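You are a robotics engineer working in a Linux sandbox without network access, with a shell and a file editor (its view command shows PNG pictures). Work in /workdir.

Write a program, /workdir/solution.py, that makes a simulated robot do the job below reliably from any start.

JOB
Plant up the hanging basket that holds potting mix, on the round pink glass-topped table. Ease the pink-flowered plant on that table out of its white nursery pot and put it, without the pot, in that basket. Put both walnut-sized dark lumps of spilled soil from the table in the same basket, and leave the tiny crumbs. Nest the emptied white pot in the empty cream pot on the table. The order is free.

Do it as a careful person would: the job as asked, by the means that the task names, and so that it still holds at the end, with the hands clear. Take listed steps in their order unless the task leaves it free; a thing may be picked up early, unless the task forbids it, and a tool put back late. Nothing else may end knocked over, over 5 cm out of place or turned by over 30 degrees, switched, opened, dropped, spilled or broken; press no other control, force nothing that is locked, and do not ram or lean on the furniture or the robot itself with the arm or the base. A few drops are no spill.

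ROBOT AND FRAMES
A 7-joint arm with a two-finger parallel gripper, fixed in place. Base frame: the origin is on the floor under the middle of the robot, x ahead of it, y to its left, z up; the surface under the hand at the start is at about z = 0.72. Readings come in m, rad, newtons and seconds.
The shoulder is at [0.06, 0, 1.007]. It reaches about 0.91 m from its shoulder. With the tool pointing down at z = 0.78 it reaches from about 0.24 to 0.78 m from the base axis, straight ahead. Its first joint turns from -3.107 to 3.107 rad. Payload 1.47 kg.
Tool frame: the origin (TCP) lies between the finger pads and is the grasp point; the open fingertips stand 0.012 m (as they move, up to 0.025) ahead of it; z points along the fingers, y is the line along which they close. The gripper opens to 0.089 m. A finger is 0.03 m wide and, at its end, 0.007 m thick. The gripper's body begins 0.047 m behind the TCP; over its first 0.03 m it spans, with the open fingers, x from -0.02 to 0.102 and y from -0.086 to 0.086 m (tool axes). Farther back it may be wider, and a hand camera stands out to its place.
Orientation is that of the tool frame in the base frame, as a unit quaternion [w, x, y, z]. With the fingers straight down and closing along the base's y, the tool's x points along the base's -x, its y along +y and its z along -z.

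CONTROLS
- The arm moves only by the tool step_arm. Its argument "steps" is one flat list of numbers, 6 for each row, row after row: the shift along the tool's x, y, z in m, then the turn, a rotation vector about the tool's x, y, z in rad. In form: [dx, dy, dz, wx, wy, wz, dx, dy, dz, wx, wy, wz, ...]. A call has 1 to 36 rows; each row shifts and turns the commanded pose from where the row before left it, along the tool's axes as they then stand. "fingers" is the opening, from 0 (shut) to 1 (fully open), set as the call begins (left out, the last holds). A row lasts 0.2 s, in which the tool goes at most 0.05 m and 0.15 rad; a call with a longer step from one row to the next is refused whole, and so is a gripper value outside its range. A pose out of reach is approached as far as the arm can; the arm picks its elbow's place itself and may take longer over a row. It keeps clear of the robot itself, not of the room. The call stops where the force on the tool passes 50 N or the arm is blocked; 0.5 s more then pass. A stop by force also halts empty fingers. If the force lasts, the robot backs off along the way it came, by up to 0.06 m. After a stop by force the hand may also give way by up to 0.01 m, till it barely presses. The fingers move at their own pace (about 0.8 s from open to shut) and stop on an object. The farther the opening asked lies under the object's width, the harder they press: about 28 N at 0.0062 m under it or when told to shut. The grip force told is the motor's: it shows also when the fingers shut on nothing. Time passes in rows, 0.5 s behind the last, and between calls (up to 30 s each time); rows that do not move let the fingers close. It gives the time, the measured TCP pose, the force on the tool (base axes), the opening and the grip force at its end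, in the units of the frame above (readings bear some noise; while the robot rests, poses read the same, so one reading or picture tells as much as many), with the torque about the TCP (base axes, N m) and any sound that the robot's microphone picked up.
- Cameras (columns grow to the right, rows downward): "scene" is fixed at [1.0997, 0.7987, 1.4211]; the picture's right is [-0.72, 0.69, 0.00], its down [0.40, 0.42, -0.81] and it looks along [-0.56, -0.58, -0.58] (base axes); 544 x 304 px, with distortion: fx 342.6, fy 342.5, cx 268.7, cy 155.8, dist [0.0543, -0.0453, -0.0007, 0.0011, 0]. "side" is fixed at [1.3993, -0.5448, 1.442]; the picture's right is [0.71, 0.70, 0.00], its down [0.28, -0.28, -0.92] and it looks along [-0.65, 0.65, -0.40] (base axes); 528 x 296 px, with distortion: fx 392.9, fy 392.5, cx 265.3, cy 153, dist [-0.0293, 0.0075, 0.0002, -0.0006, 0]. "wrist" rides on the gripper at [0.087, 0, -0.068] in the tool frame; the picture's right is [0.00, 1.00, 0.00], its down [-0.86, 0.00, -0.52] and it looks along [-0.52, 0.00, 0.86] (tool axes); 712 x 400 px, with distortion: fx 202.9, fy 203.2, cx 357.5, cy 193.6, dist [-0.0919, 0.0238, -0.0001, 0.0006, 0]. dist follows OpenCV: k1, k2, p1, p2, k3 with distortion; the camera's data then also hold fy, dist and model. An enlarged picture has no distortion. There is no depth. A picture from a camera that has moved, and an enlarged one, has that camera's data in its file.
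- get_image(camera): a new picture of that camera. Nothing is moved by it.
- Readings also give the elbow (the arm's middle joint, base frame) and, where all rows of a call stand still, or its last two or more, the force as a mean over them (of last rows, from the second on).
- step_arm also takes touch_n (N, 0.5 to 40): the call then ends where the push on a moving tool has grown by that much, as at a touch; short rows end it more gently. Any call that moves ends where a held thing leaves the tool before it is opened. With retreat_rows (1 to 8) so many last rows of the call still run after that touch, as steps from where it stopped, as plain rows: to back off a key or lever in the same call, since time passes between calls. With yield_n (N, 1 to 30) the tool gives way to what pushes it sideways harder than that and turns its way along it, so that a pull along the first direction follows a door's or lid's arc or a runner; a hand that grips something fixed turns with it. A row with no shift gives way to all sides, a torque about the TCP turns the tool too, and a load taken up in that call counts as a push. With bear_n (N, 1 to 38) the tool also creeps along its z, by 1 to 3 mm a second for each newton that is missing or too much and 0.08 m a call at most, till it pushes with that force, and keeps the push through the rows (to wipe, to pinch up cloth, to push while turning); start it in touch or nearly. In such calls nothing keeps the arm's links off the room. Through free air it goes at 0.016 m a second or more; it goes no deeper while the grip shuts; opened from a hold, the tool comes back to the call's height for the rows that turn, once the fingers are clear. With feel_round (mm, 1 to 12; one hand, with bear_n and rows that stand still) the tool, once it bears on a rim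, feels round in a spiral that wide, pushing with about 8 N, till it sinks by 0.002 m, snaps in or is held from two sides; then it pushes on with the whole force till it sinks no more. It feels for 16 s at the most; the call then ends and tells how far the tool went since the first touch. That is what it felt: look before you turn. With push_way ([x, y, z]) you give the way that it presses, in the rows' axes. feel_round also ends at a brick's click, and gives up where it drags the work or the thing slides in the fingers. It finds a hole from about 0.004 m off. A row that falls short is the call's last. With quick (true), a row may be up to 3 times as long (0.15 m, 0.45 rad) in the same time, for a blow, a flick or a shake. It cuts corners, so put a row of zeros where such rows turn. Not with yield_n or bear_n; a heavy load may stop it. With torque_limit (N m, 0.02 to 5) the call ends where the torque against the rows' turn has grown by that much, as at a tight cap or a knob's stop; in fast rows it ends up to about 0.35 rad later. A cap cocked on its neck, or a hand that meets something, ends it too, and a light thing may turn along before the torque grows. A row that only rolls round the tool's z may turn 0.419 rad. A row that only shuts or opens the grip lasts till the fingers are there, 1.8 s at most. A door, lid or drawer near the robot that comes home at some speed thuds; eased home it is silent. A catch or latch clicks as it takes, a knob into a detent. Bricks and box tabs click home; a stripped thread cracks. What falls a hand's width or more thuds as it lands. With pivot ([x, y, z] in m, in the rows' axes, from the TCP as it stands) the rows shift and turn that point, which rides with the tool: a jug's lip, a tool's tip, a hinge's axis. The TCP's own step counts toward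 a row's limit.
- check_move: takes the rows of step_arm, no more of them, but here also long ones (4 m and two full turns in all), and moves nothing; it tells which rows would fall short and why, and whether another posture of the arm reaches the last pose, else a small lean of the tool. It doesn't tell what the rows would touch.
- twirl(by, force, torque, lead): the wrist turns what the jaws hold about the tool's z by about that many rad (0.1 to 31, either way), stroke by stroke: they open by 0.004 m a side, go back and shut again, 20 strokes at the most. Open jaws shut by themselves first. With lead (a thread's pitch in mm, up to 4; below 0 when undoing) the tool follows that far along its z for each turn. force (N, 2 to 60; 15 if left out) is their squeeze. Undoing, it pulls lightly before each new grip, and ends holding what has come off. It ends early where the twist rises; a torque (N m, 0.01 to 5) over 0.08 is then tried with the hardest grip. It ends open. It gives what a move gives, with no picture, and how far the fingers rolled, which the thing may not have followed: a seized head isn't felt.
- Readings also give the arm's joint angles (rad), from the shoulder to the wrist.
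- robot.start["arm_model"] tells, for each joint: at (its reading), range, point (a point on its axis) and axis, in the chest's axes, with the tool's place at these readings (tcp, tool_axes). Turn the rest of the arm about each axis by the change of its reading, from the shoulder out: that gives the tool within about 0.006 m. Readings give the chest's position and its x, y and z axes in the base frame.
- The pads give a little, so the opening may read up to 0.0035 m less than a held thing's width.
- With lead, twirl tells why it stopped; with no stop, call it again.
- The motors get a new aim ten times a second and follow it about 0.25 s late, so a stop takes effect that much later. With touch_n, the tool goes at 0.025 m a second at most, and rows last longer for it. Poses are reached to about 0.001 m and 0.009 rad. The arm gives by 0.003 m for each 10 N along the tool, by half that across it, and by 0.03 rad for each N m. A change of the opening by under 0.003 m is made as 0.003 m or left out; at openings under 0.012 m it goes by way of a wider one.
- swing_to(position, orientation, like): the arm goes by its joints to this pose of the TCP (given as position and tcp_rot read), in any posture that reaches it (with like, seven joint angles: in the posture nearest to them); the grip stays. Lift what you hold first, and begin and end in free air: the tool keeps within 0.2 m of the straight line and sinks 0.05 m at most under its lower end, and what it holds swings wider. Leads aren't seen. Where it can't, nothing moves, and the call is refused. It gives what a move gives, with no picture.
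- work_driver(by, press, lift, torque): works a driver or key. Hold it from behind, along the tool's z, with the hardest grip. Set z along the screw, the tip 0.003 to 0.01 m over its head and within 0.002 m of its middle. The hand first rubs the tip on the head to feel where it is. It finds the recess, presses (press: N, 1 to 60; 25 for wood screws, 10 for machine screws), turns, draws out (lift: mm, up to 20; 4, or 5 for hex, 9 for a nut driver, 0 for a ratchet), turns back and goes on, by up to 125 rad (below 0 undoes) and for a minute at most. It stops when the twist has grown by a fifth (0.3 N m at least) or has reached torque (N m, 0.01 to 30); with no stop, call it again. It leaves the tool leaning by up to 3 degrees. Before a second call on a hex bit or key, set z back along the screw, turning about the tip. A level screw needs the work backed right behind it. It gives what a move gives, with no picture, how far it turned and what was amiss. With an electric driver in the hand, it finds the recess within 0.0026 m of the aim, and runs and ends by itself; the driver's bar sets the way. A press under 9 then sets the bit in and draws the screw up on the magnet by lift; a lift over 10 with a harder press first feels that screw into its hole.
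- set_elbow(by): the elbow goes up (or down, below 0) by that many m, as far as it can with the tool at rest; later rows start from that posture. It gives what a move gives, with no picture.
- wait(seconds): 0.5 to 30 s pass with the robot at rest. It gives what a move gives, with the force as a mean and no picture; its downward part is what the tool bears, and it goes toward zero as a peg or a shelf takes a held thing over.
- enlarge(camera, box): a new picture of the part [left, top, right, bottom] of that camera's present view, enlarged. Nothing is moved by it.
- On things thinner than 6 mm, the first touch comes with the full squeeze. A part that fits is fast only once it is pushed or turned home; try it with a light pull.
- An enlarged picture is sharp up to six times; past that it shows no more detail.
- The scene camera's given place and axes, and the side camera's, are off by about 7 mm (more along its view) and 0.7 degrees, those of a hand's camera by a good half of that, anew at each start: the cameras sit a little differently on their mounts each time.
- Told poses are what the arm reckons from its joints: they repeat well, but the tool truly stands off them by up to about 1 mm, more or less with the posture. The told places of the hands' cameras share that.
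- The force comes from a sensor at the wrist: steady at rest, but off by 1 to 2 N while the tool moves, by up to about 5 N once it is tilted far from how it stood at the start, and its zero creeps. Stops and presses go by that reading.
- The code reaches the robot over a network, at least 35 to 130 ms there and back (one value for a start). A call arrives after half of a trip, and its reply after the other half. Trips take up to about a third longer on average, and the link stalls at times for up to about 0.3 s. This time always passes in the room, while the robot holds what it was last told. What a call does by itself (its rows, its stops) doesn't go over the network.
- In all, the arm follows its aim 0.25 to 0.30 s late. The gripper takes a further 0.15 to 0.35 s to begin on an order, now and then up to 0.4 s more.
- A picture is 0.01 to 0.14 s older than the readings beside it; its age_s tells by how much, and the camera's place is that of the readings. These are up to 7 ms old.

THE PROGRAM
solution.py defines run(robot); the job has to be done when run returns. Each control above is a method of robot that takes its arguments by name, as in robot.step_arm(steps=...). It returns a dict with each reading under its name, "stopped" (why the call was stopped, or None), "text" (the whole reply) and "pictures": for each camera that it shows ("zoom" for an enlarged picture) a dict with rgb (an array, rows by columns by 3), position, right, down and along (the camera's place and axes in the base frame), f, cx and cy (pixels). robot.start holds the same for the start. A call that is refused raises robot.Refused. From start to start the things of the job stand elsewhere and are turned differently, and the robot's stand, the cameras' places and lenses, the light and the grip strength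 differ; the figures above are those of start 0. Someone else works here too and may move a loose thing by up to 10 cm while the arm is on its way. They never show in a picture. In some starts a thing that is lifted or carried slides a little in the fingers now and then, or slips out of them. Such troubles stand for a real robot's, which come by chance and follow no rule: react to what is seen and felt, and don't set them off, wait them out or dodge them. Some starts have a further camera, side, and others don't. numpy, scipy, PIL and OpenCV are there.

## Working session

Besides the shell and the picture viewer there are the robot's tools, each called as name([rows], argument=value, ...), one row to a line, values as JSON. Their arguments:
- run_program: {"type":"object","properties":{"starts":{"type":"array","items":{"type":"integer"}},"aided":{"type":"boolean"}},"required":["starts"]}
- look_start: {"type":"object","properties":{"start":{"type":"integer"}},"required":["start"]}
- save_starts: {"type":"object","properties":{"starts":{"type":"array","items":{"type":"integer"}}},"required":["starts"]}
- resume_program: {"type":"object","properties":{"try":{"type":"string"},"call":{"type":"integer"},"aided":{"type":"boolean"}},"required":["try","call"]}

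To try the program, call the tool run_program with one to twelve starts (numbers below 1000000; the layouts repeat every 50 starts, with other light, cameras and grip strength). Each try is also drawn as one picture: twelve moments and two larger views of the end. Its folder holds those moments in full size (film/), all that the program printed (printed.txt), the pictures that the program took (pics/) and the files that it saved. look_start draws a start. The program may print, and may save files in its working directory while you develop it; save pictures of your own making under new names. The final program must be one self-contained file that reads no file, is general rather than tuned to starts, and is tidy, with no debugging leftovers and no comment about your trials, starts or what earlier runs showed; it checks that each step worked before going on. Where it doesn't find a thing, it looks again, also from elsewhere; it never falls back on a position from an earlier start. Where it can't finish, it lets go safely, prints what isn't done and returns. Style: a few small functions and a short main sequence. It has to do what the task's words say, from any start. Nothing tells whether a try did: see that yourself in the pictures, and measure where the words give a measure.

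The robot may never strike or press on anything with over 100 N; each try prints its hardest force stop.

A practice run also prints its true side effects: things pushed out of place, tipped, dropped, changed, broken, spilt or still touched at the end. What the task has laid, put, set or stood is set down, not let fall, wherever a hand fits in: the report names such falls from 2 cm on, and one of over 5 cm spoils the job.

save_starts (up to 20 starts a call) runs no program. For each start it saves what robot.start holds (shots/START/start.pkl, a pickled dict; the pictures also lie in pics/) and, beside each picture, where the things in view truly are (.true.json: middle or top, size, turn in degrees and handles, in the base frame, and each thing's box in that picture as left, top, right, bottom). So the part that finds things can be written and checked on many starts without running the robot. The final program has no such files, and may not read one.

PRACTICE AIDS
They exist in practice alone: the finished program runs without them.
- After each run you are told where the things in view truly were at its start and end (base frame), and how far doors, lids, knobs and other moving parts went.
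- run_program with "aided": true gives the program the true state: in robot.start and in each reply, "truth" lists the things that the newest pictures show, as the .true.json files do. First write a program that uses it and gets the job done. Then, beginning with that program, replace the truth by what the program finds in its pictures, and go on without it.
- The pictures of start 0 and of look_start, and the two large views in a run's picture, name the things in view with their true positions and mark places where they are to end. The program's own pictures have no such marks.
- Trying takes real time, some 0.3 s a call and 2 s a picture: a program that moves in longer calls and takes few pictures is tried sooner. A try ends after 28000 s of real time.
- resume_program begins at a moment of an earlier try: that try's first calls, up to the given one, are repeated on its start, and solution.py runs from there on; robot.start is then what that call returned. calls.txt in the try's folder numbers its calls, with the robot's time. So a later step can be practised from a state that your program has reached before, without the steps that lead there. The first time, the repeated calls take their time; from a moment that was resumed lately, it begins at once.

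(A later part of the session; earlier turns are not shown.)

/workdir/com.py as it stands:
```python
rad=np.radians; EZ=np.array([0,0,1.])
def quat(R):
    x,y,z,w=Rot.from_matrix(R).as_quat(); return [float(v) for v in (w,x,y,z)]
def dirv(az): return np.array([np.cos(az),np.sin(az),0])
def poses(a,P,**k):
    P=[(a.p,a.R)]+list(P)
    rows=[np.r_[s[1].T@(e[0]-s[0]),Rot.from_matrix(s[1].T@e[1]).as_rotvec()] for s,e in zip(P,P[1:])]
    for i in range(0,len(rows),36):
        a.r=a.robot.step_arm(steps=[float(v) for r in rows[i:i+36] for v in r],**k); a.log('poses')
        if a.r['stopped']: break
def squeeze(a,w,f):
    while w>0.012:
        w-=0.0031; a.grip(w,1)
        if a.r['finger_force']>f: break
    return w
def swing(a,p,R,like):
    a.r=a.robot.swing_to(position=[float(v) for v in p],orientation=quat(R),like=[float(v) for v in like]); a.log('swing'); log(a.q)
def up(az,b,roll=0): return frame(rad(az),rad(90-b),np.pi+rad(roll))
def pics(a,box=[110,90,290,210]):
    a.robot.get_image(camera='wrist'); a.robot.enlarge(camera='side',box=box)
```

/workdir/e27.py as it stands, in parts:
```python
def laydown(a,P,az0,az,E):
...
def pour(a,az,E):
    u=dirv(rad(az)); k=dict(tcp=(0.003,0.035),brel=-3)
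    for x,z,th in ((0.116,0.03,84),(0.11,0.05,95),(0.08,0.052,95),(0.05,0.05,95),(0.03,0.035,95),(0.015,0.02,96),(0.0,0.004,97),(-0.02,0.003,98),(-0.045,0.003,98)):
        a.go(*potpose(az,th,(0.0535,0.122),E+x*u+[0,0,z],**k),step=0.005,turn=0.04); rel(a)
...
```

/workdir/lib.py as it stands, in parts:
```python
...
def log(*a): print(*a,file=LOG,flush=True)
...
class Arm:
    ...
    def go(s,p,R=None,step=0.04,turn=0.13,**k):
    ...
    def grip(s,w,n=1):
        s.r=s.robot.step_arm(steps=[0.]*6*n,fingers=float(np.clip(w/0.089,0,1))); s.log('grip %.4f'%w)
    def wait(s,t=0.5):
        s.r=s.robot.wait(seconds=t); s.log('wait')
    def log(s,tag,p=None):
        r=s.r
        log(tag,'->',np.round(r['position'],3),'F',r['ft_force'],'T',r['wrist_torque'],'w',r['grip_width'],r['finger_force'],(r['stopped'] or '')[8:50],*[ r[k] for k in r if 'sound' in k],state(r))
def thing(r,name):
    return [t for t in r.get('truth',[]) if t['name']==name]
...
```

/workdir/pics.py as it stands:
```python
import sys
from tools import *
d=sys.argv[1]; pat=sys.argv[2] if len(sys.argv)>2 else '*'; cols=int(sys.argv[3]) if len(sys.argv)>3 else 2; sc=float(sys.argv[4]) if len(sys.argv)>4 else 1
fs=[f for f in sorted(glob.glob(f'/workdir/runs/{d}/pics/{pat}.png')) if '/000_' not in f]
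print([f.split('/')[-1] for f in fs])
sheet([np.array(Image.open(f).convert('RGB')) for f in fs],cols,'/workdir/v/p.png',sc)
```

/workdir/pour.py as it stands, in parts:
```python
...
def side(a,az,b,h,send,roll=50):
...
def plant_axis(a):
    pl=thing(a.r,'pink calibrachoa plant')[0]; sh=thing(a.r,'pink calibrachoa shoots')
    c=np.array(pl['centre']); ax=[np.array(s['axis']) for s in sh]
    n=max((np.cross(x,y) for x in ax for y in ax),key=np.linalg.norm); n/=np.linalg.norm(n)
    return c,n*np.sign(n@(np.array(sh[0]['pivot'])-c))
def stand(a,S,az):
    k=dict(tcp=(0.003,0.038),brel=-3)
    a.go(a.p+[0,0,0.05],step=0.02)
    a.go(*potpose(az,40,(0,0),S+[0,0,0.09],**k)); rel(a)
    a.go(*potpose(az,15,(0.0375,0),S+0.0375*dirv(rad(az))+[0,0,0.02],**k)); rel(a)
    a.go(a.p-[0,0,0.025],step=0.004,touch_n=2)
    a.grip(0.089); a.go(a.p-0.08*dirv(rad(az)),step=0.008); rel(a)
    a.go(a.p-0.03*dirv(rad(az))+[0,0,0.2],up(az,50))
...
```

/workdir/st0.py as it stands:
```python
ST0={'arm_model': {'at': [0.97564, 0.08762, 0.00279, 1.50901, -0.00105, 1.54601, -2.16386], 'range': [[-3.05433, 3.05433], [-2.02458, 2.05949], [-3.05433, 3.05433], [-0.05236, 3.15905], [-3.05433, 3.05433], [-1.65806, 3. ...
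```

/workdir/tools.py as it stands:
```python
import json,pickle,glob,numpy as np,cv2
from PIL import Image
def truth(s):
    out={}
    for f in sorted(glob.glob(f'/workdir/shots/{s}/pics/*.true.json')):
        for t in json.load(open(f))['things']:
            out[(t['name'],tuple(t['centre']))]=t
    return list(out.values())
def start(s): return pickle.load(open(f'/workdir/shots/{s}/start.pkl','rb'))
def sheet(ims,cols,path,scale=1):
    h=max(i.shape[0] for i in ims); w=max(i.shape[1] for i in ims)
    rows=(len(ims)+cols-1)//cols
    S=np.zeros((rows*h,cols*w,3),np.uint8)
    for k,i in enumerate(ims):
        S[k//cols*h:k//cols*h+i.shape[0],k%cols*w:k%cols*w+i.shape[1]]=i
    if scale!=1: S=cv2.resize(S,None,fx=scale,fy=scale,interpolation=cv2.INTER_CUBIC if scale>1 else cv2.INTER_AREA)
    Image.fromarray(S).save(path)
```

resume_program(try="runs/039_start0", call=92, aided=true)

```text
start 0: the program crashed; ended at 245 s after 44 calls; force stops 0; side effects: pink main is still touched; picture: runs/040_start0/film.png
truly, at the start (base frame, m): pink calibrachoa plant middle [0.413, 0.158, 0.776], turned -45.0 degrees; planted hanging basket middle [0.679, 0.379, 0.798], turned -35.0 degrees; soil clod middle [0.441, -0.01, 0.736], turned 29.0 degrees; soil clod middle [0.57, 0.038, 0.732], turned -29.0 degrees; pink calibrachoa nursery pot middle [0.413, 0.158, 0.781], turned -165.0 degrees; spare nursery pot middle [0.707, 0.057, 0.781], turned -45.0 degrees; plant label middle [0.417, 0.374, 0.89], turned 51.0 degrees; plant food jar lid middle [0.395, 0.393, 0.88], turned -39.0 degrees; pink calibrachoa shoots middle [0.412, 0.221, 0.901], turned to 0.2 degrees (shut 0.0, open -50.0); plant food jar middle [0.395, 0.393, 0.803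], turned -39.0 degrees; pink calibrachoa shoots middle [0.343, 0.167, 0.874], turned to 0.2 degrees (shut 0.0, open -50.0); pink calibrachoa shoots middle [0.473, 0.154, 0.904], turned to 0.1 degrees (shut 0.0, open -50.0); pink calibrachoa shoots middle [0.419, 0.096, 0.896], turned to 0.1 degrees (shut 0.0, open -50.0); basket hanger hook middle [0.481, 0.474, 0.723], turned 15.0 degrees
truly, at the end (base frame, m): pink calibrachoa plant middle [0.458, 0.168, 0.768], turned -93.0 degrees; planted hanging basket middle [0.729, 0.384, 0.798], turned -12.0 degrees; soil clod middle [0.646, 0.37, 0.802], turned 62.0 degrees; soil clod middle [0.796, 0.318, 0.825], turned 4.0 degrees; pink calibrachoa nursery pot middle [0.548, 0.009, 0.781], turned -165.0 degrees; spare nursery pot middle [0.708, 0.057, 0.781], turned -46.0 degrees; soil crumb middle [0.322, 0.209, 0.724], turned -45.0 degrees; soil crumb middle [0.326, 0.242, 0.724], turned -45.0 degrees; soil crumb middle [0.336, 0.272, 0.725], turned -45.0 degrees; pink calibrachoa shoots middle [0.503, 0.247, 0.825], turned to 28.1 degrees (shut 0.0, open -50.0); soil crumb middle [0.339, 0.305, 0.724], turned -45.0 degrees; pink calibrachoa shoots middle [0.556, 0.135, 0.855], turned to -0.9 degrees (shut 0.0, open -50.0); pink calibrachoa shoots middle [0.593, 0.131, 0.794], turned to -9.7 degrees (shut 0.0, open -50.0); pink calibrachoa shoots middle [0.597, 0.195, 0.785], turned to -17.3 degrees (shut 0.0, open -50.0); plant food jar middle [0.395, 0.393, 0.803], turned -39.0 degrees; basket hanger cord middle [0.498, 0.392, 0.723]
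truly, parts that move: pink calibrachoa shoots turns from 0 (shut) to -50 (open) degrees: 0.2 at the start, 0.2 to 0.2 on the way, 0.2 at the end; pink calibrachoa shoots turns from 0 (shut) to -50 (open) degrees: 0.2 at the start, 0.2 to 0.2 on the way, 0.2 at the end; pink calibrachoa shoots turns from 0 (shut) to -50 (open) degrees: 0.1 at the start, 0.1 to 0.1 on the way, 0.1 at the end; pink calibrachoa shoots turns from 0 (shut) to -50 (open) degrees: 0.1 at the start, 0.1 to 0.1 on the way, 0.1 at the end; pink calibrachoa shoots turns from 0 (shut) to -50 (open) degrees: 0.2 at the start, 0.2 to 0.2 on the way, 0.2 at the end; pink calibrachoa shoots turns from 0 (shut) to -50 (open) degrees: -16.4 at the start, -16.4 to -16.3 on the way, -16.3 at the end; pink calibrachoa shoots turns from 0 (shut) to -50 (open) degrees: 0.1 at the start, 0.1 to 0.1 on the way, 0.1 at the end; pink calibrachoa shoots turns from 0 (shut) to -50 (open) degrees: 0.2 at the start, 0.2 to 0.2 on the way, 0.2 at the end
Traceback (most recent call last):
  File "solution.py", line 213, in run
    plant(a,B,80)
    ~~~~~^^^^^^^^
  File "solution.py", line 203, in plant
    poses(a,[potpose(az+(az1-az)*s*s,th*(1-s),e,E+[0,0,0.06*s*s],**k) for s in np.linspace(0,0.8,13)[1:]]); rel(a)
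    ~~~~~^^^^^^^^^^^^^^^^^^^^^^^^^^^^^^^^^^^^^^^^^^^^^^^^^^^^^^^^^^^^^^^^^^^^^^^^^^^^^^^^^^^^^^^^^^^^^^^^^
  File "solution.py", line 144, in poses
    a.r=a.robot.step_arm(steps=[float(v) for r in rows[i:i+36] for v in r],**k); a.log('poses')
        ~~~~~~~~~~~~~~~~^^^^^^^^^^^^^^^^^^^^^^^^^^^^^^^^^^^^^^^^^^^^^^^^^^^^^^^
Refused: row 1 steps farther than a row can; nothing moved
```

```bash
cd /workdir; cat runs/040_start0/log.txt | sed 's/ T \[[^]]*\]//' | cut -c1-420; python3 pics.py 040_start0 '*' 3 0.6;  tail -42 runs/040_start0/calls.txt | cut -d' ' -f1,4| tr '\n' ';'
```

```text
go -> [0.249 0.021 0.836] F [0.0, -0.6, 0.0] w 0.0812 8.5  | pl [0.413, 0.143, 0.77] y-64 t69 pot [0.277, 0.042, 0.829] t94 sh -12.0 0.6 1.0 -0.6
go -> [0.55  0.025 0.837] F [1.9, 1.3, 0.5] w 0.0812 7.9  | pl [0.413, 0.143, 0.77] y-63 t70 pot [0.551, 0.05, 0.864] t35 sh -12.8 -0.8 0.3 -17.9
      out 0.191 b 37 [-0.15  0.48 -0.17  1.96  1.    1.31 -2.47]
go -> [0.55  0.014 0.786] F [1.8, 2.3, -0.2] w 0.0812 7.6  | pl [0.413, 0.143, 0.769] y-63 t70 pot [0.551, 0.026, 0.82] t11 sh -14.1 -0.7 0.3 -4.6
      out 0.188 b 12 [-0.38  0.87 -0.08  1.72  1.13  1.64 -2.67]
go -> [0.551 0.014 0.761] F [1.6, 2.2, 0.0] w 0.0812 7.9  | pl [0.413, 0.143, 0.769] y-63 t70 pot [0.552, 0.025, 0.796] t11 sh -14.1 -0.7 0.3 -8.0
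grip 0.0890 -> [0.551 0.014 0.761] F [1.5, 2.4, -0.2] w 0.0887 0.0  | pl [0.413, 0.142, 0.769] y-63 t70 pot [0.551, 0.021, 0.781] t0 sh -14.1 -0.4 0.3 -2.1
go -> [ 0.551 -0.066  0.76 ] F [1.7, 2.6, -0.3] w 0.0887 0.2  | pl [0.413, 0.142, 0.769] y-63 t70 pot [0.551, 0.021, 0.781] t0 sh -14.1 -0.4 0.3 -2.1
      out 0.184 b 12 [-0.5   1.04 -0.1   1.48  1.04  1.76 -2.66]
go -> [ 0.551 -0.096  0.96 ] F [1.0, 1.8, -0.6] w 0.0887 0.1  | pl [0.413, 0.142, 0.769] y-63 t70 pot [0.551, 0.021, 0.781] t0 sh -14.1 -0.4 0.3 -2.1
wait -> [ 0.551 -0.096  0.961] F [0.9, 1.4, -0.3] w 0.0887 0.0  | pl [0.413, 0.142, 0.769] y-63 t70 pot [0.551, 0.021, 0.781] t0 sh -14.1 -0.4 0.3 -2.1
wait -> [ 0.551 -0.096  0.961] F [1.0, 1.3, -0.4] w 0.0887 0.1  | pl [0.413, 0.142, 0.769] y-63 t70 pot [0.551, 0.021, 0.781] t0 sh -14.1 -0.4 0.3 -2.1
plant [0.413 0.142 0.769] 25.158298785973926 70.01725584744875
go -> [0.339 0.107 1.   ] F [0.8, 0.1, -0.4] w 0.0887 0.1  | pl [0.413, 0.142, 0.769] y-63 t70 pot [0.551, 0.021, 0.781] t0 sh -14.1 -0.4 0.3 -2.1
go -> [0.336 0.107 0.846] F [0.3, 0.1, 0.2] w 0.0887 0.1  | pl [0.413, 0.142, 0.769] y-63 t70 pot [0.551, 0.021, 0.781] t0 sh -14.1 -0.4 0.3 -2.1
go -> [0.364 0.119 0.785] F [-9.1, -6.7, 13.5] w 0.0887 0.1  | pl [0.428, 0.149, 0.768] y-72 t72 pot [0.549, 0.01, 0.781] t0 sh -19.7 -7.0 15.1 -2.0
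   SHORT 0.004 0.046 [-0.023, -0.157, 0.504, 2.916, 0.494, 0.166, -0.45] time_s: 206.2 position: [0.3638, 0.1192, 0.7853] tcp_rot: [-0.029, 0.969, 0.224, 0.104] ft_force: [-9.1, -6.7, 13.5] wrist_torque: [0.89, -0.83, 0.48] grip_width: 0.0887 finger_force: 0.1 joint angles
      out 0.185 b 78 [-0.02 -0.16  0.5   2.92  0.49  0.17 -0.45]
go -> [0.385 0.128 0.764] F [-16.9, -3.6, 28.4] w 0.0887 0.0  | pl [0.45, 0.167, 0.764] y-79 t77 pot [0.549, 0.01, 0.781] t0 sh -35.4 -24.1 30.0 -1.6
   SHORT 0.002 0.042 [-0.26, 0.023, 0.62, 2.855, -0.037, 0.054, -0.037] time_s: 207.7 position: [0.385, 0.128, 0.7644] tcp_rot: [-0.02, 0.971, 0.212, 0.105] ft_force: [-16.9, -3.6, 28.4] wrist_torque: [1.75, -1.67, 0.08] grip_width: 0.0887 finger_force: 0.0 joint angles: 
      out 0.186 b 78 [-0.26  0.02  0.62  2.86 -0.04  0.05 -0.04]
go -> [0.398 0.135 0.764] F [-4.9, -1.7, 14.2] w 0.0887 0.0  | pl [0.462, 0.164, 0.762] y-89 t80 pot [0.548, 0.01, 0.781] t0 sh -48.6 -39.1 30.0 -2.8
      out 0.177 b 81 [-0.24  0.07  0.58  2.76 -0.16  0.16  0.06]
grip 0.0799 -> [0.398 0.135 0.764] F [-4.4, -0.9, 14.5] w 0.0799 0.1  | pl [0.462, 0.164, 0.762] y-89 t80 pot [0.548, 0.01, 0.781] t0 sh -48.6 -39.1 30.0 -2.8
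grip 0.0768 -> [0.398 0.135 0.764] F [-3.4, -1.4, 13.8] w 0.0769 0.0  | pl [0.462, 0.164, 0.762] y-89 t80 pot [0.548, 0.01, 0.781] t0 sh -48.6 -39.1 30.0 -2.8
grip 0.0737 -> [0.398 0.135 0.764] F [-4.3, -0.9, 14.2] w 0.074 0.1  | pl [0.462, 0.164, 0.762] y-89 t80 pot [0.548, 0.01, 0.781] t0 sh -48.6 -39.2 30.0 -2.8
grip 0.0706 -> [0.399 0.135 0.764] F [-4.1, -1.1, 13.9] w 0.0707 0.1  | pl [0.462, 0.164, 0.762] y-89 t80 pot [0.548, 0.01, 0.781] t0 sh -48.5 -39.2 30.0 -2.8
grip 0.0675 -> [0.398 0.135 0.764] F [-4.3, -0.9, 13.9] w 0.0668 0.1  | pl [0.462, 0.164, 0.762] y-89 t80 pot [0.548, 0.01, 0.781] t0 sh -48.5 -39.2 30.0 -2.8
grip 0.0644 -> [0.398 0.135 0.764] F [-4.4, -0.4, 13.5] w 0.0641 0.1  | pl [0.462, 0.164, 0.762] y-89 t80 pot [0.548, 0.01, 0.781] t0 sh -48.6 -39.2 30.0 -2.8
grip 0.0613 -> [0.398 0.136 0.764] F [-4.1, -0.9, 13.7] w 0.0608 0.1  | pl [0.462, 0.164, 0.762] y-89 t80 pot [0.548, 0.01, 0.781] t0 sh -48.6 -39.2 30.0 -2.8
grip 0.0582 -> [0.399 0.135 0.764] F [-4.0, -1.2, 13.5] w 0.058 0.1  | pl [0.462, 0.164, 0.762] y-89 t80 pot [0.548, 0.01, 0.781] t0 sh -48.6 -39.2 30.0 -2.8
grip 0.0551 -> [0.398 0.136 0.764] F [-4.1, -1.1, 13.8] w 0.0547 0.0  | pl [0.462, 0.164, 0.762] y-89 t80 pot [0.548, 0.01, 0.781] t0 sh -48.6 -39.3 30.0 -2.8
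grip 0.0520 -> [0.398 0.136 0.764] F [-4.3, -0.5, 13.6] w 0.052 0.0  | pl [0.462, 0.164, 0.762] y-89 t80 pot [0.548, 0.01, 0.781] t0 sh -48.6 -39.3 30.0 -2.8
grip 0.0489 -> [0.398 0.136 0.764] F [-4.9, -0.1, 13.8] w 0.0488 0.1  | pl [0.462, 0.164, 0.762] y-89 t80 pot [0.548, 0.01, 0.781] t0 sh -48.6 -39.3 30.0 -2.8
grip 0.0458 -> [0.399 0.135 0.764] F [-4.2, -0.5, 13.5] w 0.0461 0.0  | pl [0.462, 0.164, 0.762] y-89 t80 pot [0.548, 0.01, 0.781] t0 sh -48.6 -39.3 30.0 -2.9
grip 0.0427 -> [0.398 0.136 0.764] F [-4.2, -0.6, 13.8] w 0.0428 0.1  | pl [0.462, 0.164, 0.762] y-89 t80 pot [0.548, 0.01, 0.781] t0 sh -48.6 -39.3 30.0 -2.9
grip 0.0396 -> [0.398 0.136 0.764] F [-4.1, -0.9, 13.9] w 0.04 0.0  | pl [0.462, 0.164, 0.762] y-89 t80 pot [0.548, 0.01, 0.781] t0 sh -48.7 -39.4 30.0 -2.9
grip 0.0365 -> [0.398 0.135 0.764] F [-4.3, -0.7, 13.7] w 0.036 0.0  | pl [0.462, 0.164, 0.762] y-89 t80 pot [0.548, 0.01, 0.781] t0 sh -48.7 -39.4 30.0 -2.9
grip 0.0334 -> [0.398 0.136 0.764] F [-3.7, 0.0, 11.9] w 0.0328 0.1  | pl [0.462, 0.164, 0.761] y-90 t80 pot [0.548, 0.009, 0.781] t0 sh -50.0 -40.6 30.0 -3.0
grip 0.0303 -> [0.393 0.133 0.756] F [-3.2, -1.7, -1.3] w 0.0301 0.0  | pl [0.455, 0.165, 0.77] y-88 t68 pot [0.548, 0.009, 0.781] t0 sh -0.5 -14.2 20.1 -0.8
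grip 0.0272 -> [0.394 0.134 0.757] F [-2.5, -1.0, 0.1] w 0.0268 0.1  | pl [0.457, 0.166, 0.769] y-89 t69 pot [0.548, 0.009, 0.781] t0 sh -6.3 -16.0 23.4 -0.8
grip 0.0241 -> [0.394 0.133 0.757] F [-0.2, -0.6, -0.2] w 0.0245 0.2 in row 1: the held thing left the tool; th | pl [0.458, 0.167, 0.769] y-91 t70 pot [0.548, 0.009, 0.781] t0 sh -8.6 -16.9 26.1 -0.8
grip 0.0210 -> [0.394 0.133 0.757] F [-1.6, -1.2, -0.6] w 0.0209 1.3  | pl [0.457, 0.166, 0.769] y-90 t70 pot [0.548, 0.009, 0.781] t0 sh -7.1 -16.4 25.0 -0.8
grip 0.0179 -> [0.393 0.132 0.757] F [-2.4, -2.5, -0.1] w 0.0151 1.6  | pl [0.457, 0.167, 0.769] y-91 t70 pot [0.548, 0.009, 0.781] t0 sh -7.6 -16.6 26.0 -0.8
grip 0.0148 -> [0.393 0.132 0.757] F [-2.5, -2.3, -0.3] w 0.0151 1.1  | pl [0.457, 0.167, 0.769] y-91 t70 pot [0.548, 0.009, 0.781] t0 sh -7.6 -16.6 26.0 -0.8
grip 0.0117 -> [0.392 0.132 0.756] F [-0.5, -0.6, -0.4] w 0.0121 0.5 in row 1: the held thing left the tool; th | pl [0.458, 0.168, 0.768] y-93 t70 pot [0.548, 0.009, 0.781] t0 sh -10.3 -17.6 28.4 -0.9
wait -> [0.392 0.132 0.756] F [-0.7, -0.4, -0.2] w 0.0121 0.1  | pl [0.458, 0.168, 0.768] y-93 t70 pot [0.548, 0.009, 0.781] t0 sh -9.9 -17.5 28.2 -0.9
wait -> [0.392 0.132 0.756] F [-0.9, -0.5, 0.0] w 0.0121 0.1  | pl [0.458, 0.168, 0.768] y-93 t70 pot [0.548, 0.009, 0.781] t0 sh -9.7 -17.4 28.1 -0.9
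['133_scene.png', '137_wrist.png', '168_wrist.png', '169_zoom.png']
94 step_arm;95 step_arm;96 step_arm;97 step_arm;98 step_arm;99 step_arm;100 wait;101 get_image;102 wait;103 step_arm;104 step_arm;105 get_image;106 step_arm;107 step_arm;108 step_arm;109 step_arm;110 step_arm;111 step_arm;112 step_arm;113 step_arm;114 step_arm;115 step_arm;116 step_arm;117 step_arm;118 step_arm;119 step_arm;120 step_arm;121 step_arm;122 step_arm;123 step_arm;124 step_arm;125 step_arm;126 step_arm;127 step_arm;128 step_arm;129 step_arm;130 step_arm;131 step_arm;132 wait;133 get_image;134 enlarge;135 wait;
```

View /workdir/v/p.png

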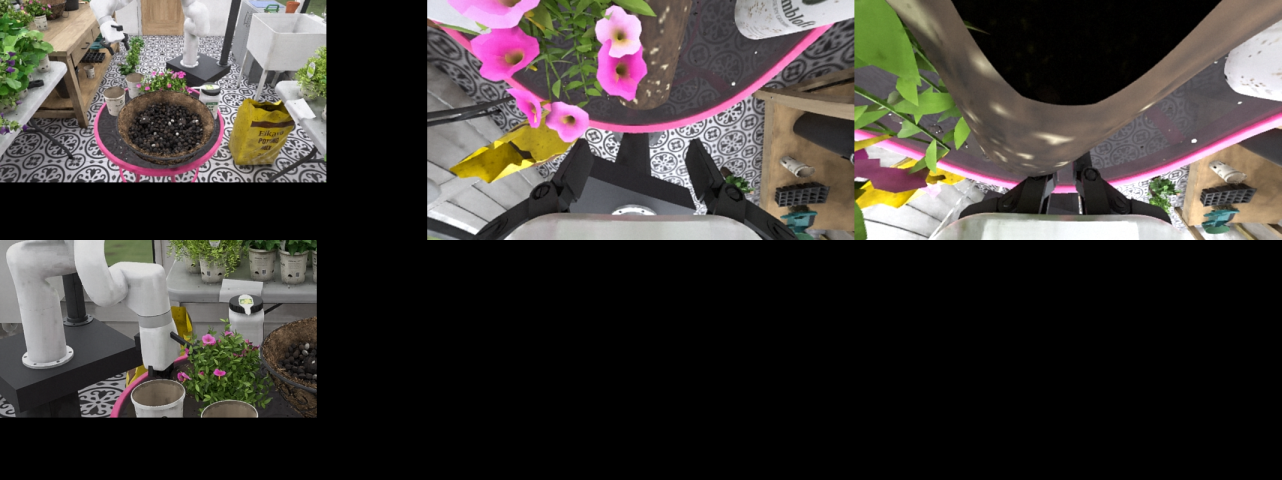

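```bash
cd /workdir
python3 - <<'EOF'
s=open('e27.py').read().split('def run')[0]
s=s.replace("(-0.02,0.003,98),(-0.045,0.003,98))","(-0.02,0.003,97),(-0.045,0.03,95))")
open('pour.py','a').write(s)
EOF
cat > e29.py <<'EOF'
def run(robot):
    a=Arm(robot); B=np.array([0.679,0.379,0.72]); az0=128; az=50
    P,u,R=side(a,az0,12,0.038,0.015)
    a.grip(0.079); a.go(a.p+[0,0,0.018],step=0.01)
    E=B-0.435*dirv(rad(az))
    laydown(a,P,az0,az,E); pics(a,[100,100,280,220]); a.wait()
    pour(a,az,E); pics(a,[100,100,280,220]); a.wait()
    stand(a,np.array([0.57,-0.02,0.72]),90); pics(a,[100,100,280,220]); a.wait()
    c,A=plant_axis(a); log(c,A,[(s['axis'],s['centre']) for s in thing(a.r,'pink calibrachoa shoots')])
EOF
cat lib.py st0.py trial2.py com.py pour.py e29.py > solution.py
```

```text
(no output)
```

resume_program(try="runs/030_start0", call=57, aided=true)

```text
start 0: the program ran to its end; ended at 194 s after 43 calls; force stops 0; side effects: pink main pot tipped; soil crumb was pushed out of place; pink main pot is still touched; picture: runs/041_start0/film.png
truly, at the start (base frame, m): pink calibrachoa plant middle [0.413, 0.158, 0.776], turned -45.0 degrees; planted hanging basket middle [0.679, 0.379, 0.798], turned -35.0 degrees; soil clod middle [0.441, -0.01, 0.736], turned 29.0 degrees; soil clod middle [0.57, 0.038, 0.732], turned -29.0 degrees; pink calibrachoa nursery pot middle [0.413, 0.158, 0.781], turned -165.0 degrees; spare nursery pot middle [0.707, 0.057, 0.781], turned -45.0 degrees; plant label middle [0.417, 0.374, 0.89], turned 51.0 degrees; plant food jar lid middle [0.395, 0.393, 0.88], turned -39.0 degrees; pink calibrachoa shoots middle [0.412, 0.221, 0.901], turned to 0.2 degrees (shut 0.0, open -50.0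); plant food jar middle [0.395, 0.393, 0.803], turned -39.0 degrees; pink calibrachoa shoots middle [0.343, 0.167, 0.874], turned to 0.2 degrees (shut 0.0, open -50.0); pink calibrachoa shoots middle [0.473, 0.154, 0.904], turned to 0.1 degrees (shut 0.0, open -50.0); pink calibrachoa shoots middle [0.419, 0.096, 0.896], turned to 0.1 degrees (shut 0.0, open -50.0); basket hanger hook middle [0.481, 0.474, 0.723], turned 15.0 degrees
truly, at the end (base frame, m): pink calibrachoa plant middle [0.433, 0.093, 0.77], turned -46.0 degrees; planted hanging basket middle [0.679, 0.379, 0.798], turned -35.0 degrees; soil clod middle [0.597, 0.397, 0.803], turned 40.0 degrees; soil clod middle [0.715, 0.29, 0.826], turned -21.0 degrees; pink calibrachoa nursery pot middle [0.571, -0.098, 0.98], turned 155.0 degrees; spare nursery pot middle [0.708, 0.057, 0.781], turned -46.0 degrees; pink calibrachoa shoots middle [0.525, 0.14, 0.856], turned to -1.7 degrees (shut 0.0, open -50.0); pink calibrachoa shoots middle [0.555, 0.161, 0.794], turned to -6.4 degrees (shut 0.0, open -50.0); pink calibrachoa shoots middle [0.441, 0.196, 0.833], turned to -1.1 degrees (shut 0.0, open -50.0); pink calibrachoa shoots middle [0.508, 0.213, 0.784], turned to -14.1 degrees (shut 0.0, open -50.0)
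truly, parts that move: pink calibrachoa shoots turns from 0 (shut) to -50 (open) degrees: 0.2 at the start, 0.2 to 0.2 on the way, 0.2 at the end; pink calibrachoa shoots turns from 0 (shut) to -50 (open) degrees: 0.2 at the start, 0.2 to 0.2 on the way, 0.2 at the end; pink calibrachoa shoots turns from 0 (shut) to -50 (open) degrees: 0.1 at the start, 0.1 to 0.1 on the way, 0.1 at the end; pink calibrachoa shoots turns from 0 (shut) to -50 (open) degrees: 0.1 at the start, 0.1 to 0.1 on the way, 0.1 at the end; pink calibrachoa shoots turns from 0 (shut) to -50 (open) degrees: -9.7 at the start, -9.7 to -9.7 on the way, -9.7 at the end; pink calibrachoa shoots turns from 0 (shut) to -50 (open) degrees: 0.2 at the start, 0.2 to 0.2 on the way, 0.2 at the end; pink calibrachoa shoots turns from 0 (shut) to -50 (open) degrees: 0.1 at the start, 0.1 to 0.1 on the way, 0.1 at the end; pink calibrachoa shoots turns from 0 (shut) to -50 (open) degrees: 0.2 at the start, 0.2 to 0.2 on the way, 0.2 at the end
```

```bash
cd /workdir; cat runs/041_start0/log.txt | sed 's/ T \[[^]]*\]//' | cut -c1-320; python3 pics.py 041_start0 '*' 2 0.7;  tail -48 runs/041_start0/calls.txt | cut -d' ' -f1,4| grep -v step| tr '\n' ';'
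```

```text
SIDE 128 12 0.038
go -> [0.53  0.008 1.088] F [0.1, -0.4, 0.4] w 0.0 20.4  | pl [0.413, 0.158, 0.776] y-45 t0 pot [0.413, 0.158, 0.781] t0 sh 0.1 0.2 0.2 0.1
go -> [0.531 0.008 0.878] F [0.8, 1.8, 0.4] w 0.0 20.1  | pl [0.413, 0.158, 0.776] y-45 t0 pot [0.413, 0.158, 0.781] t0 sh 0.1 0.2 0.2 0.1
[-0.087  0.728 -0.248  1.424  0.642  1.871 -2.243]
go -> [0.506 0.04  0.787] F [0.9, 1.8, 1.3] w 0.0 20.4  | pl [0.413, 0.158, 0.776] y-45 t0 pot [0.413, 0.158, 0.781] t0 sh 0.1 0.2 0.2 0.1
[-0.131  1.038 -0.202  1.328  0.771  1.979 -1.883]
go -> [0.458 0.099 0.763] F [1.2, 2.1, 0.7] w 0.0 19.8  | pl [0.413, 0.158, 0.776] y-45 t0 pot [0.413, 0.158, 0.781] t0 sh 0.1 0.2 0.2 0.1
go -> [0.46  0.099 0.758] F [1.2, 2.3, 1.1] w 0.0 20.6  | pl [0.413, 0.158, 0.776] y-45 t0 pot [0.413, 0.158, 0.781] t0 sh 0.1 0.2 0.2 0.1
[-0.15   0.998 -0.044  1.56   0.747  1.824 -2.775]
grip 0.0890 -> [0.46  0.099 0.758] F [1.2, 1.9, 1.0] w 0.0887 0.0  | pl [0.413, 0.158, 0.776] y-45 t0 pot [0.413, 0.158, 0.781] t0 sh 0.1 0.2 0.2 0.1
go -> [0.432 0.135 0.758] F [1.4, 1.7, 0.3] w 0.0887 0.2  | pl [0.413, 0.158, 0.777] y-45 t1 pot [0.413, 0.158, 0.781] t0 sh 0.1 0.2 0.2 -9.7
go -> [0.422 0.146 0.758] F [1.5, 1.6, 0.7] w 0.0887 0.0  | pl [0.411, 0.161, 0.778] y-44 t3 pot [0.412, 0.16, 0.782] t1 sh 0.1 0.2 0.2 -11.2
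[-0.094  0.89  -0.007  1.785  0.799  1.693 -2.806]
grip 0.0790 -> [0.422 0.146 0.758] F [1.4, 2.1, 1.0] w 0.0864 27.6  | pl [0.411, 0.161, 0.778] y-45 t2 pot [0.412, 0.16, 0.782] t1 sh 0.1 0.2 0.3 -11.7
go -> [0.422 0.146 0.777] F [1.2, 2.1, -2.8] w 0.0864 27.1  | pl [0.41, 0.162, 0.796] y-45 t3 pot [0.411, 0.161, 0.8] t1 sh 0.1 0.2 0.3 -11.7
poses -> [0.396 0.051 0.796] F [0.9, 2.2, -3.2] w 0.0871 23.3  | pl [0.397, 0.072, 0.789] y-66 t64 pot [0.397, 0.075, 0.794] t63 sh -1.0 -3.0 -14.4 -1.5
      out 0.006 b 39 [-0.09  0.18 -0.22  2.54  1.04  1.09 -2.7 ]
poses -> [0.4   0.046 0.804] F [0.9, 0.6, -3.5] w 0.0851 18.9  | pl [0.414, 0.063, 0.783] y-61 t70 pot [0.416, 0.066, 0.787] t70 sh -0.8 -18.7 -0.9 -1.4
      out 0.005 b 67 [ 0.07 -0.17  0.05  2.83  1.02  0.32 -1.7 ]
poses -> [0.415 0.06  0.793] F [-2.9, -2.5, 14.0] w 0.0828 13.9  | pl [0.427, 0.075, 0.769] y-50 t77 pot [0.429, 0.077, 0.77] t79 sh -6.1 -32.8 -3.7 -15.2
      out 0.003 b 83 [-0.06 -0.05  0.22  2.72  0.22  0.39 -0.91]
grip 0.0890 -> [0.414 0.06  0.793] F [0.0, -0.4, -0.4] w 0.0887 0.0  | pl [0.428, 0.076, 0.77] y-50 t76 pot [0.429, 0.078, 0.77] t79 sh -1.5 -31.1 -1.2 -14.9
      out 0.002 b 83 [-0.06 -0.05  0.22  2.72  0.22  0.39 -0.91]
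go -> [0.41  0.06  0.775] F [1.1, -1.2, 3.3] w 0.0893 0.5  | pl [0.426, 0.078, 0.769] y-51 t76 pot [0.427, 0.08, 0.77] t79 sh -1.5 -31.4 -1.1 -2.2
   SHORT 0.007 0.01 [0.0, -0.003, 0.209, 2.765, 1.021, 0.234, -1.648] time_s: 154.9 position: [0.4098, 0.0596, 0.7752] tcp_rot: [-0.069, 0.894, 0.419, 0.145] ft_force: [1.1, -1.2, 3.3] wrist_torque: [-0.03, -0.01, -0.04] grip_width: 0.0893 finger_force: 0.5 joint angles
      out 0.002 b 72 [ 0.   -0.    0.21  2.76  1.02  0.23 -1.65]
go -> [0.413 0.065 0.762] F [-0.3, -0.7, 1.8] w 0.0896 0.4  | pl [0.426, 0.081, 0.769] y-51 t76 pot [0.427, 0.082, 0.769] t80 sh -2.3 -31.4 -0.7 -2.1
      out 0.001 b 71 [ 0.01  0.07  0.23  2.73  1.16  0.2  -1.76]
grip 0.0790 -> [0.414 0.065 0.762] F [-0.5, 0.9, 2.7] w 0.0896 26.4  | pl [0.427, 0.081, 0.769] y-52 t76 pot [0.428, 0.082, 0.769] t79 sh -2.2 -31.3 -0.6 -2.1
wait -> [0.414 0.065 0.762] F [-0.3, 0.9, 2.4] w 0.0896 25.6  | pl [0.427, 0.081, 0.769] y-52 t76 pot [0.428, 0.082, 0.769] t79 sh -2.2 -31.4 -0.6 -2.1
wait -> [0.414 0.065 0.762] F [0.1, 0.8, 2.6] w 0.0896 26.4  | pl [0.427, 0.081, 0.769] y-52 t76 pot [0.428, 0.082, 0.769] t79 sh -2.2 -31.4 -0.6 -2.1
go -> [0.415 0.064 0.79 ] F [0.5, 0.4, -2.6] w 0.088 26.5  | pl [0.43, 0.082, 0.791] y-45 t86 pot [0.43, 0.082, 0.793] t88 sh -0.5 -32.9 -0.6 -2.1
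      out 0.002 b 81 [-0.01 -0.04  0.18  2.73  0.33  0.35 -1.  ]
go -> [0.417 0.067 0.828] F [0.1, -0.8, -2.2] w 0.0848 19.2  | pl [0.443, 0.096, 0.82] y-41 t96 pot [0.432, 0.086, 0.825] t97 sh -21.5 0.1 -2.1 -0.9
      out 0.016 b 92 [-0.04 -0.09  0.23  2.59 -0.    0.67 -0.67]
go -> [0.398 0.045 0.83 ] F [0.3, -0.2, -1.8] w 0.0841 16.3  | pl [0.443, 0.094, 0.816] y-43 t94 pot [0.412, 0.063, 0.827] t95 sh -14.6 -4.5 -1.9 -1.0
      out 0.045 b 92 [-0.05 -0.17  0.2   2.66  0.01  0.67 -0.74]
go -> [0.379 0.022 0.828] F [0.4, -0.4, -2.1] w 0.0841 16.3  | pl [0.439, 0.086, 0.812] y-44 t91 pot [0.393, 0.04, 0.825] t95 sh -13.0 -6.7 -1.9 -1.0
      out 0.066 b 92 [-0.07 -0.24  0.16  2.74  0.02  0.67 -0.8 ]
go -> [0.366 0.005 0.812] F [0.4, -0.5, -2.3] w 0.0835 16.0  | pl [0.433, 0.075, 0.798] y-47 t83 pot [0.381, 0.024, 0.809] t97 sh -8.8 -7.5 -1.1 -1.8
      out 0.074 b 92 [-0.09 -0.24  0.13  2.8   0.01  0.6  -0.85]
go -> [ 0.357 -0.004  0.8  ] F [-0.3, 0.3, 0.0] w 0.0844 17.7  | pl [0.439, 0.085, 0.77] y-51 t69 pot [0.371, 0.014, 0.795] t106 sh -8.9 -5.3 -0.9 -1.1
      out 0.101 b 93 [-0.11 -0.22  0.13  2.82 -0.03  0.57 -0.84]
go -> [ 0.348 -0.016  0.784] F [0.4, 0.0, 1.0] w 0.0841 15.8  | pl [0.44, 0.084, 0.77] y-51 t69 pot [0.363, 0.003, 0.78] t97 sh -10.4 -5.0 -1.1 -1.1
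      out 0.112 b 94 [-0.14 -0.18  0.12  2.86 -0.07  0.5  -0.83]
go -> [ 0.334 -0.032  0.784] F [0.0, -0.7, 0.6] w 0.0841 16.4  | pl [0.44, 0.084, 0.77] y-51 t69 pot [0.349, -0.013, 0.78] t97 sh -10.4 -5.0 -1.1 -1.1
      out 0.133 b 94 [-0.16 -0.22  0.08  2.89 -0.08  0.51 -0.88]
go -> [ 0.317 -0.051  0.808] F [-0.1, -0.1, -0.1] w 0.0841 16.2  | pl [0.44, 0.084, 0.77] y-51 t69 pot [0.332, -0.032, 0.805] t95 sh -10.4 -5.0 -1.1 -1.1
      out 0.162 b 92 [-0.18 -0.39 -0.    2.95 -0.06  0.61 -1.02]
wait -> [ 0.317 -0.051  0.808] F [0.1, -0.1, 0.0] w 0.0841 16.0  | pl [0.44, 0.084, 0.77] y-51 t69 pot [0.332, -0.032, 0.805] t95 sh -10.4 -5.0 -1.1 -1.1
go -> [ 0.317 -0.052  0.858] F [0.3, -0.4, -0.4] w 0.0841 16.0  | pl [0.44, 0.084, 0.77] y-51 t69 pot [0.332, -0.033, 0.855] t95 sh -10.4 -5.0 -1.1 -1.1
go -> [0.571 0.007 0.837] F [1.2, 1.7, -1.1] w 0.0841 16.3  | pl [0.433, 0.093, 0.77] y-46 t69 pot [0.57, 0.024, 0.855] t40 sh -6.5 -14.1 -1.1 -10.9
      out 0.175 b 37 [-0.16  0.56 -0.2   1.84  0.98  1.37 -2.45]
go -> [ 0.57  -0.008  0.786] F [1.3, 2.9, -0.2] w 0.0841 15.9  | pl [0.433, 0.093, 0.77] y-46 t69 pot [0.569, 0.0, 0.809] t15 sh -6.4 -14.1 -1.1 -1.7
      out 0.169 b 12 [-0.4   0.94 -0.08  1.6   1.12  1.69 -2.63]
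go -> [ 0.57  -0.006  0.766] F [1.8, 2.4, -0.4] w 0.0841 15.6 in row 7: the force on the tool changed by | pl [0.433, 0.093, 0.77] y-46 t69 pot [0.569, 0.001, 0.789] t13 sh -6.4 -14.1 -1.1 -1.7
grip 0.0890 -> [ 0.57  -0.006  0.766] F [1.7, 2.5, -0.2] w 0.0893 0.1  | pl [0.433, 0.093, 0.77] y-46 t69 pot [0.57, -0.001, 0.787] t11 sh -6.4 -14.1 -1.1 -1.7
go -> [ 0.569 -0.086  0.766] F [1.3, 2.6, 0.3] w 0.0893 0.5  | pl [0.433, 0.093, 0.77] y-46 t69 pot [0.569, -0.08, 0.787] t8 sh -6.4 -14.1 -1.1 -1.7
      out 0.221 b 12 [-0.52  1.1  -0.1   1.35  1.04  1.8  -2.6 ]
go -> [ 0.57  -0.116  0.966] F [1.2, 2.2, 0.0] w 0.0893 0.3  | pl [0.433, 0.093, 0.77] y-46 t69 pot [0.571, -0.098, 0.98] t46 sh -6.4 -14.1 -1.1 -1.7
wait -> [ 0.571 -0.116  0.966] F [1.1, 1.5, -0.4] w 0.0893 0.1  | pl [0.433, 0.093, 0.77] y-46 t69 pot [0.571, -0.098, 0.98] t46 sh -6.4 -14.1 -1.1 -1.7
[0.433 0.093 0.77 ] [0.62778428 0.69470392 0.35110306] [([0.75, -0.42, -0.51], [0.525, 0.14, 0.856]), ([-0.2, 0.58, -0.79], [0.555, 0.161, 0.794]), ([0.2, -0.58, 0.79], [0.441, 0.196, 0.833]), ([-0.75, 0.42, 0.51], [0.508, 0.213, 0.784])]
['102_wrist.png', '103_zoom.png', '116_wrist.png', '117_zoom.png', '127_wrist.png', '128_zoom.png']
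56 get_image;57 wait;75 wait;76 get_image;77 enlarge;78 wait;88 get_image;89 enlarge;90 wait;98 get_image;99 enlarge;100 wait;
```

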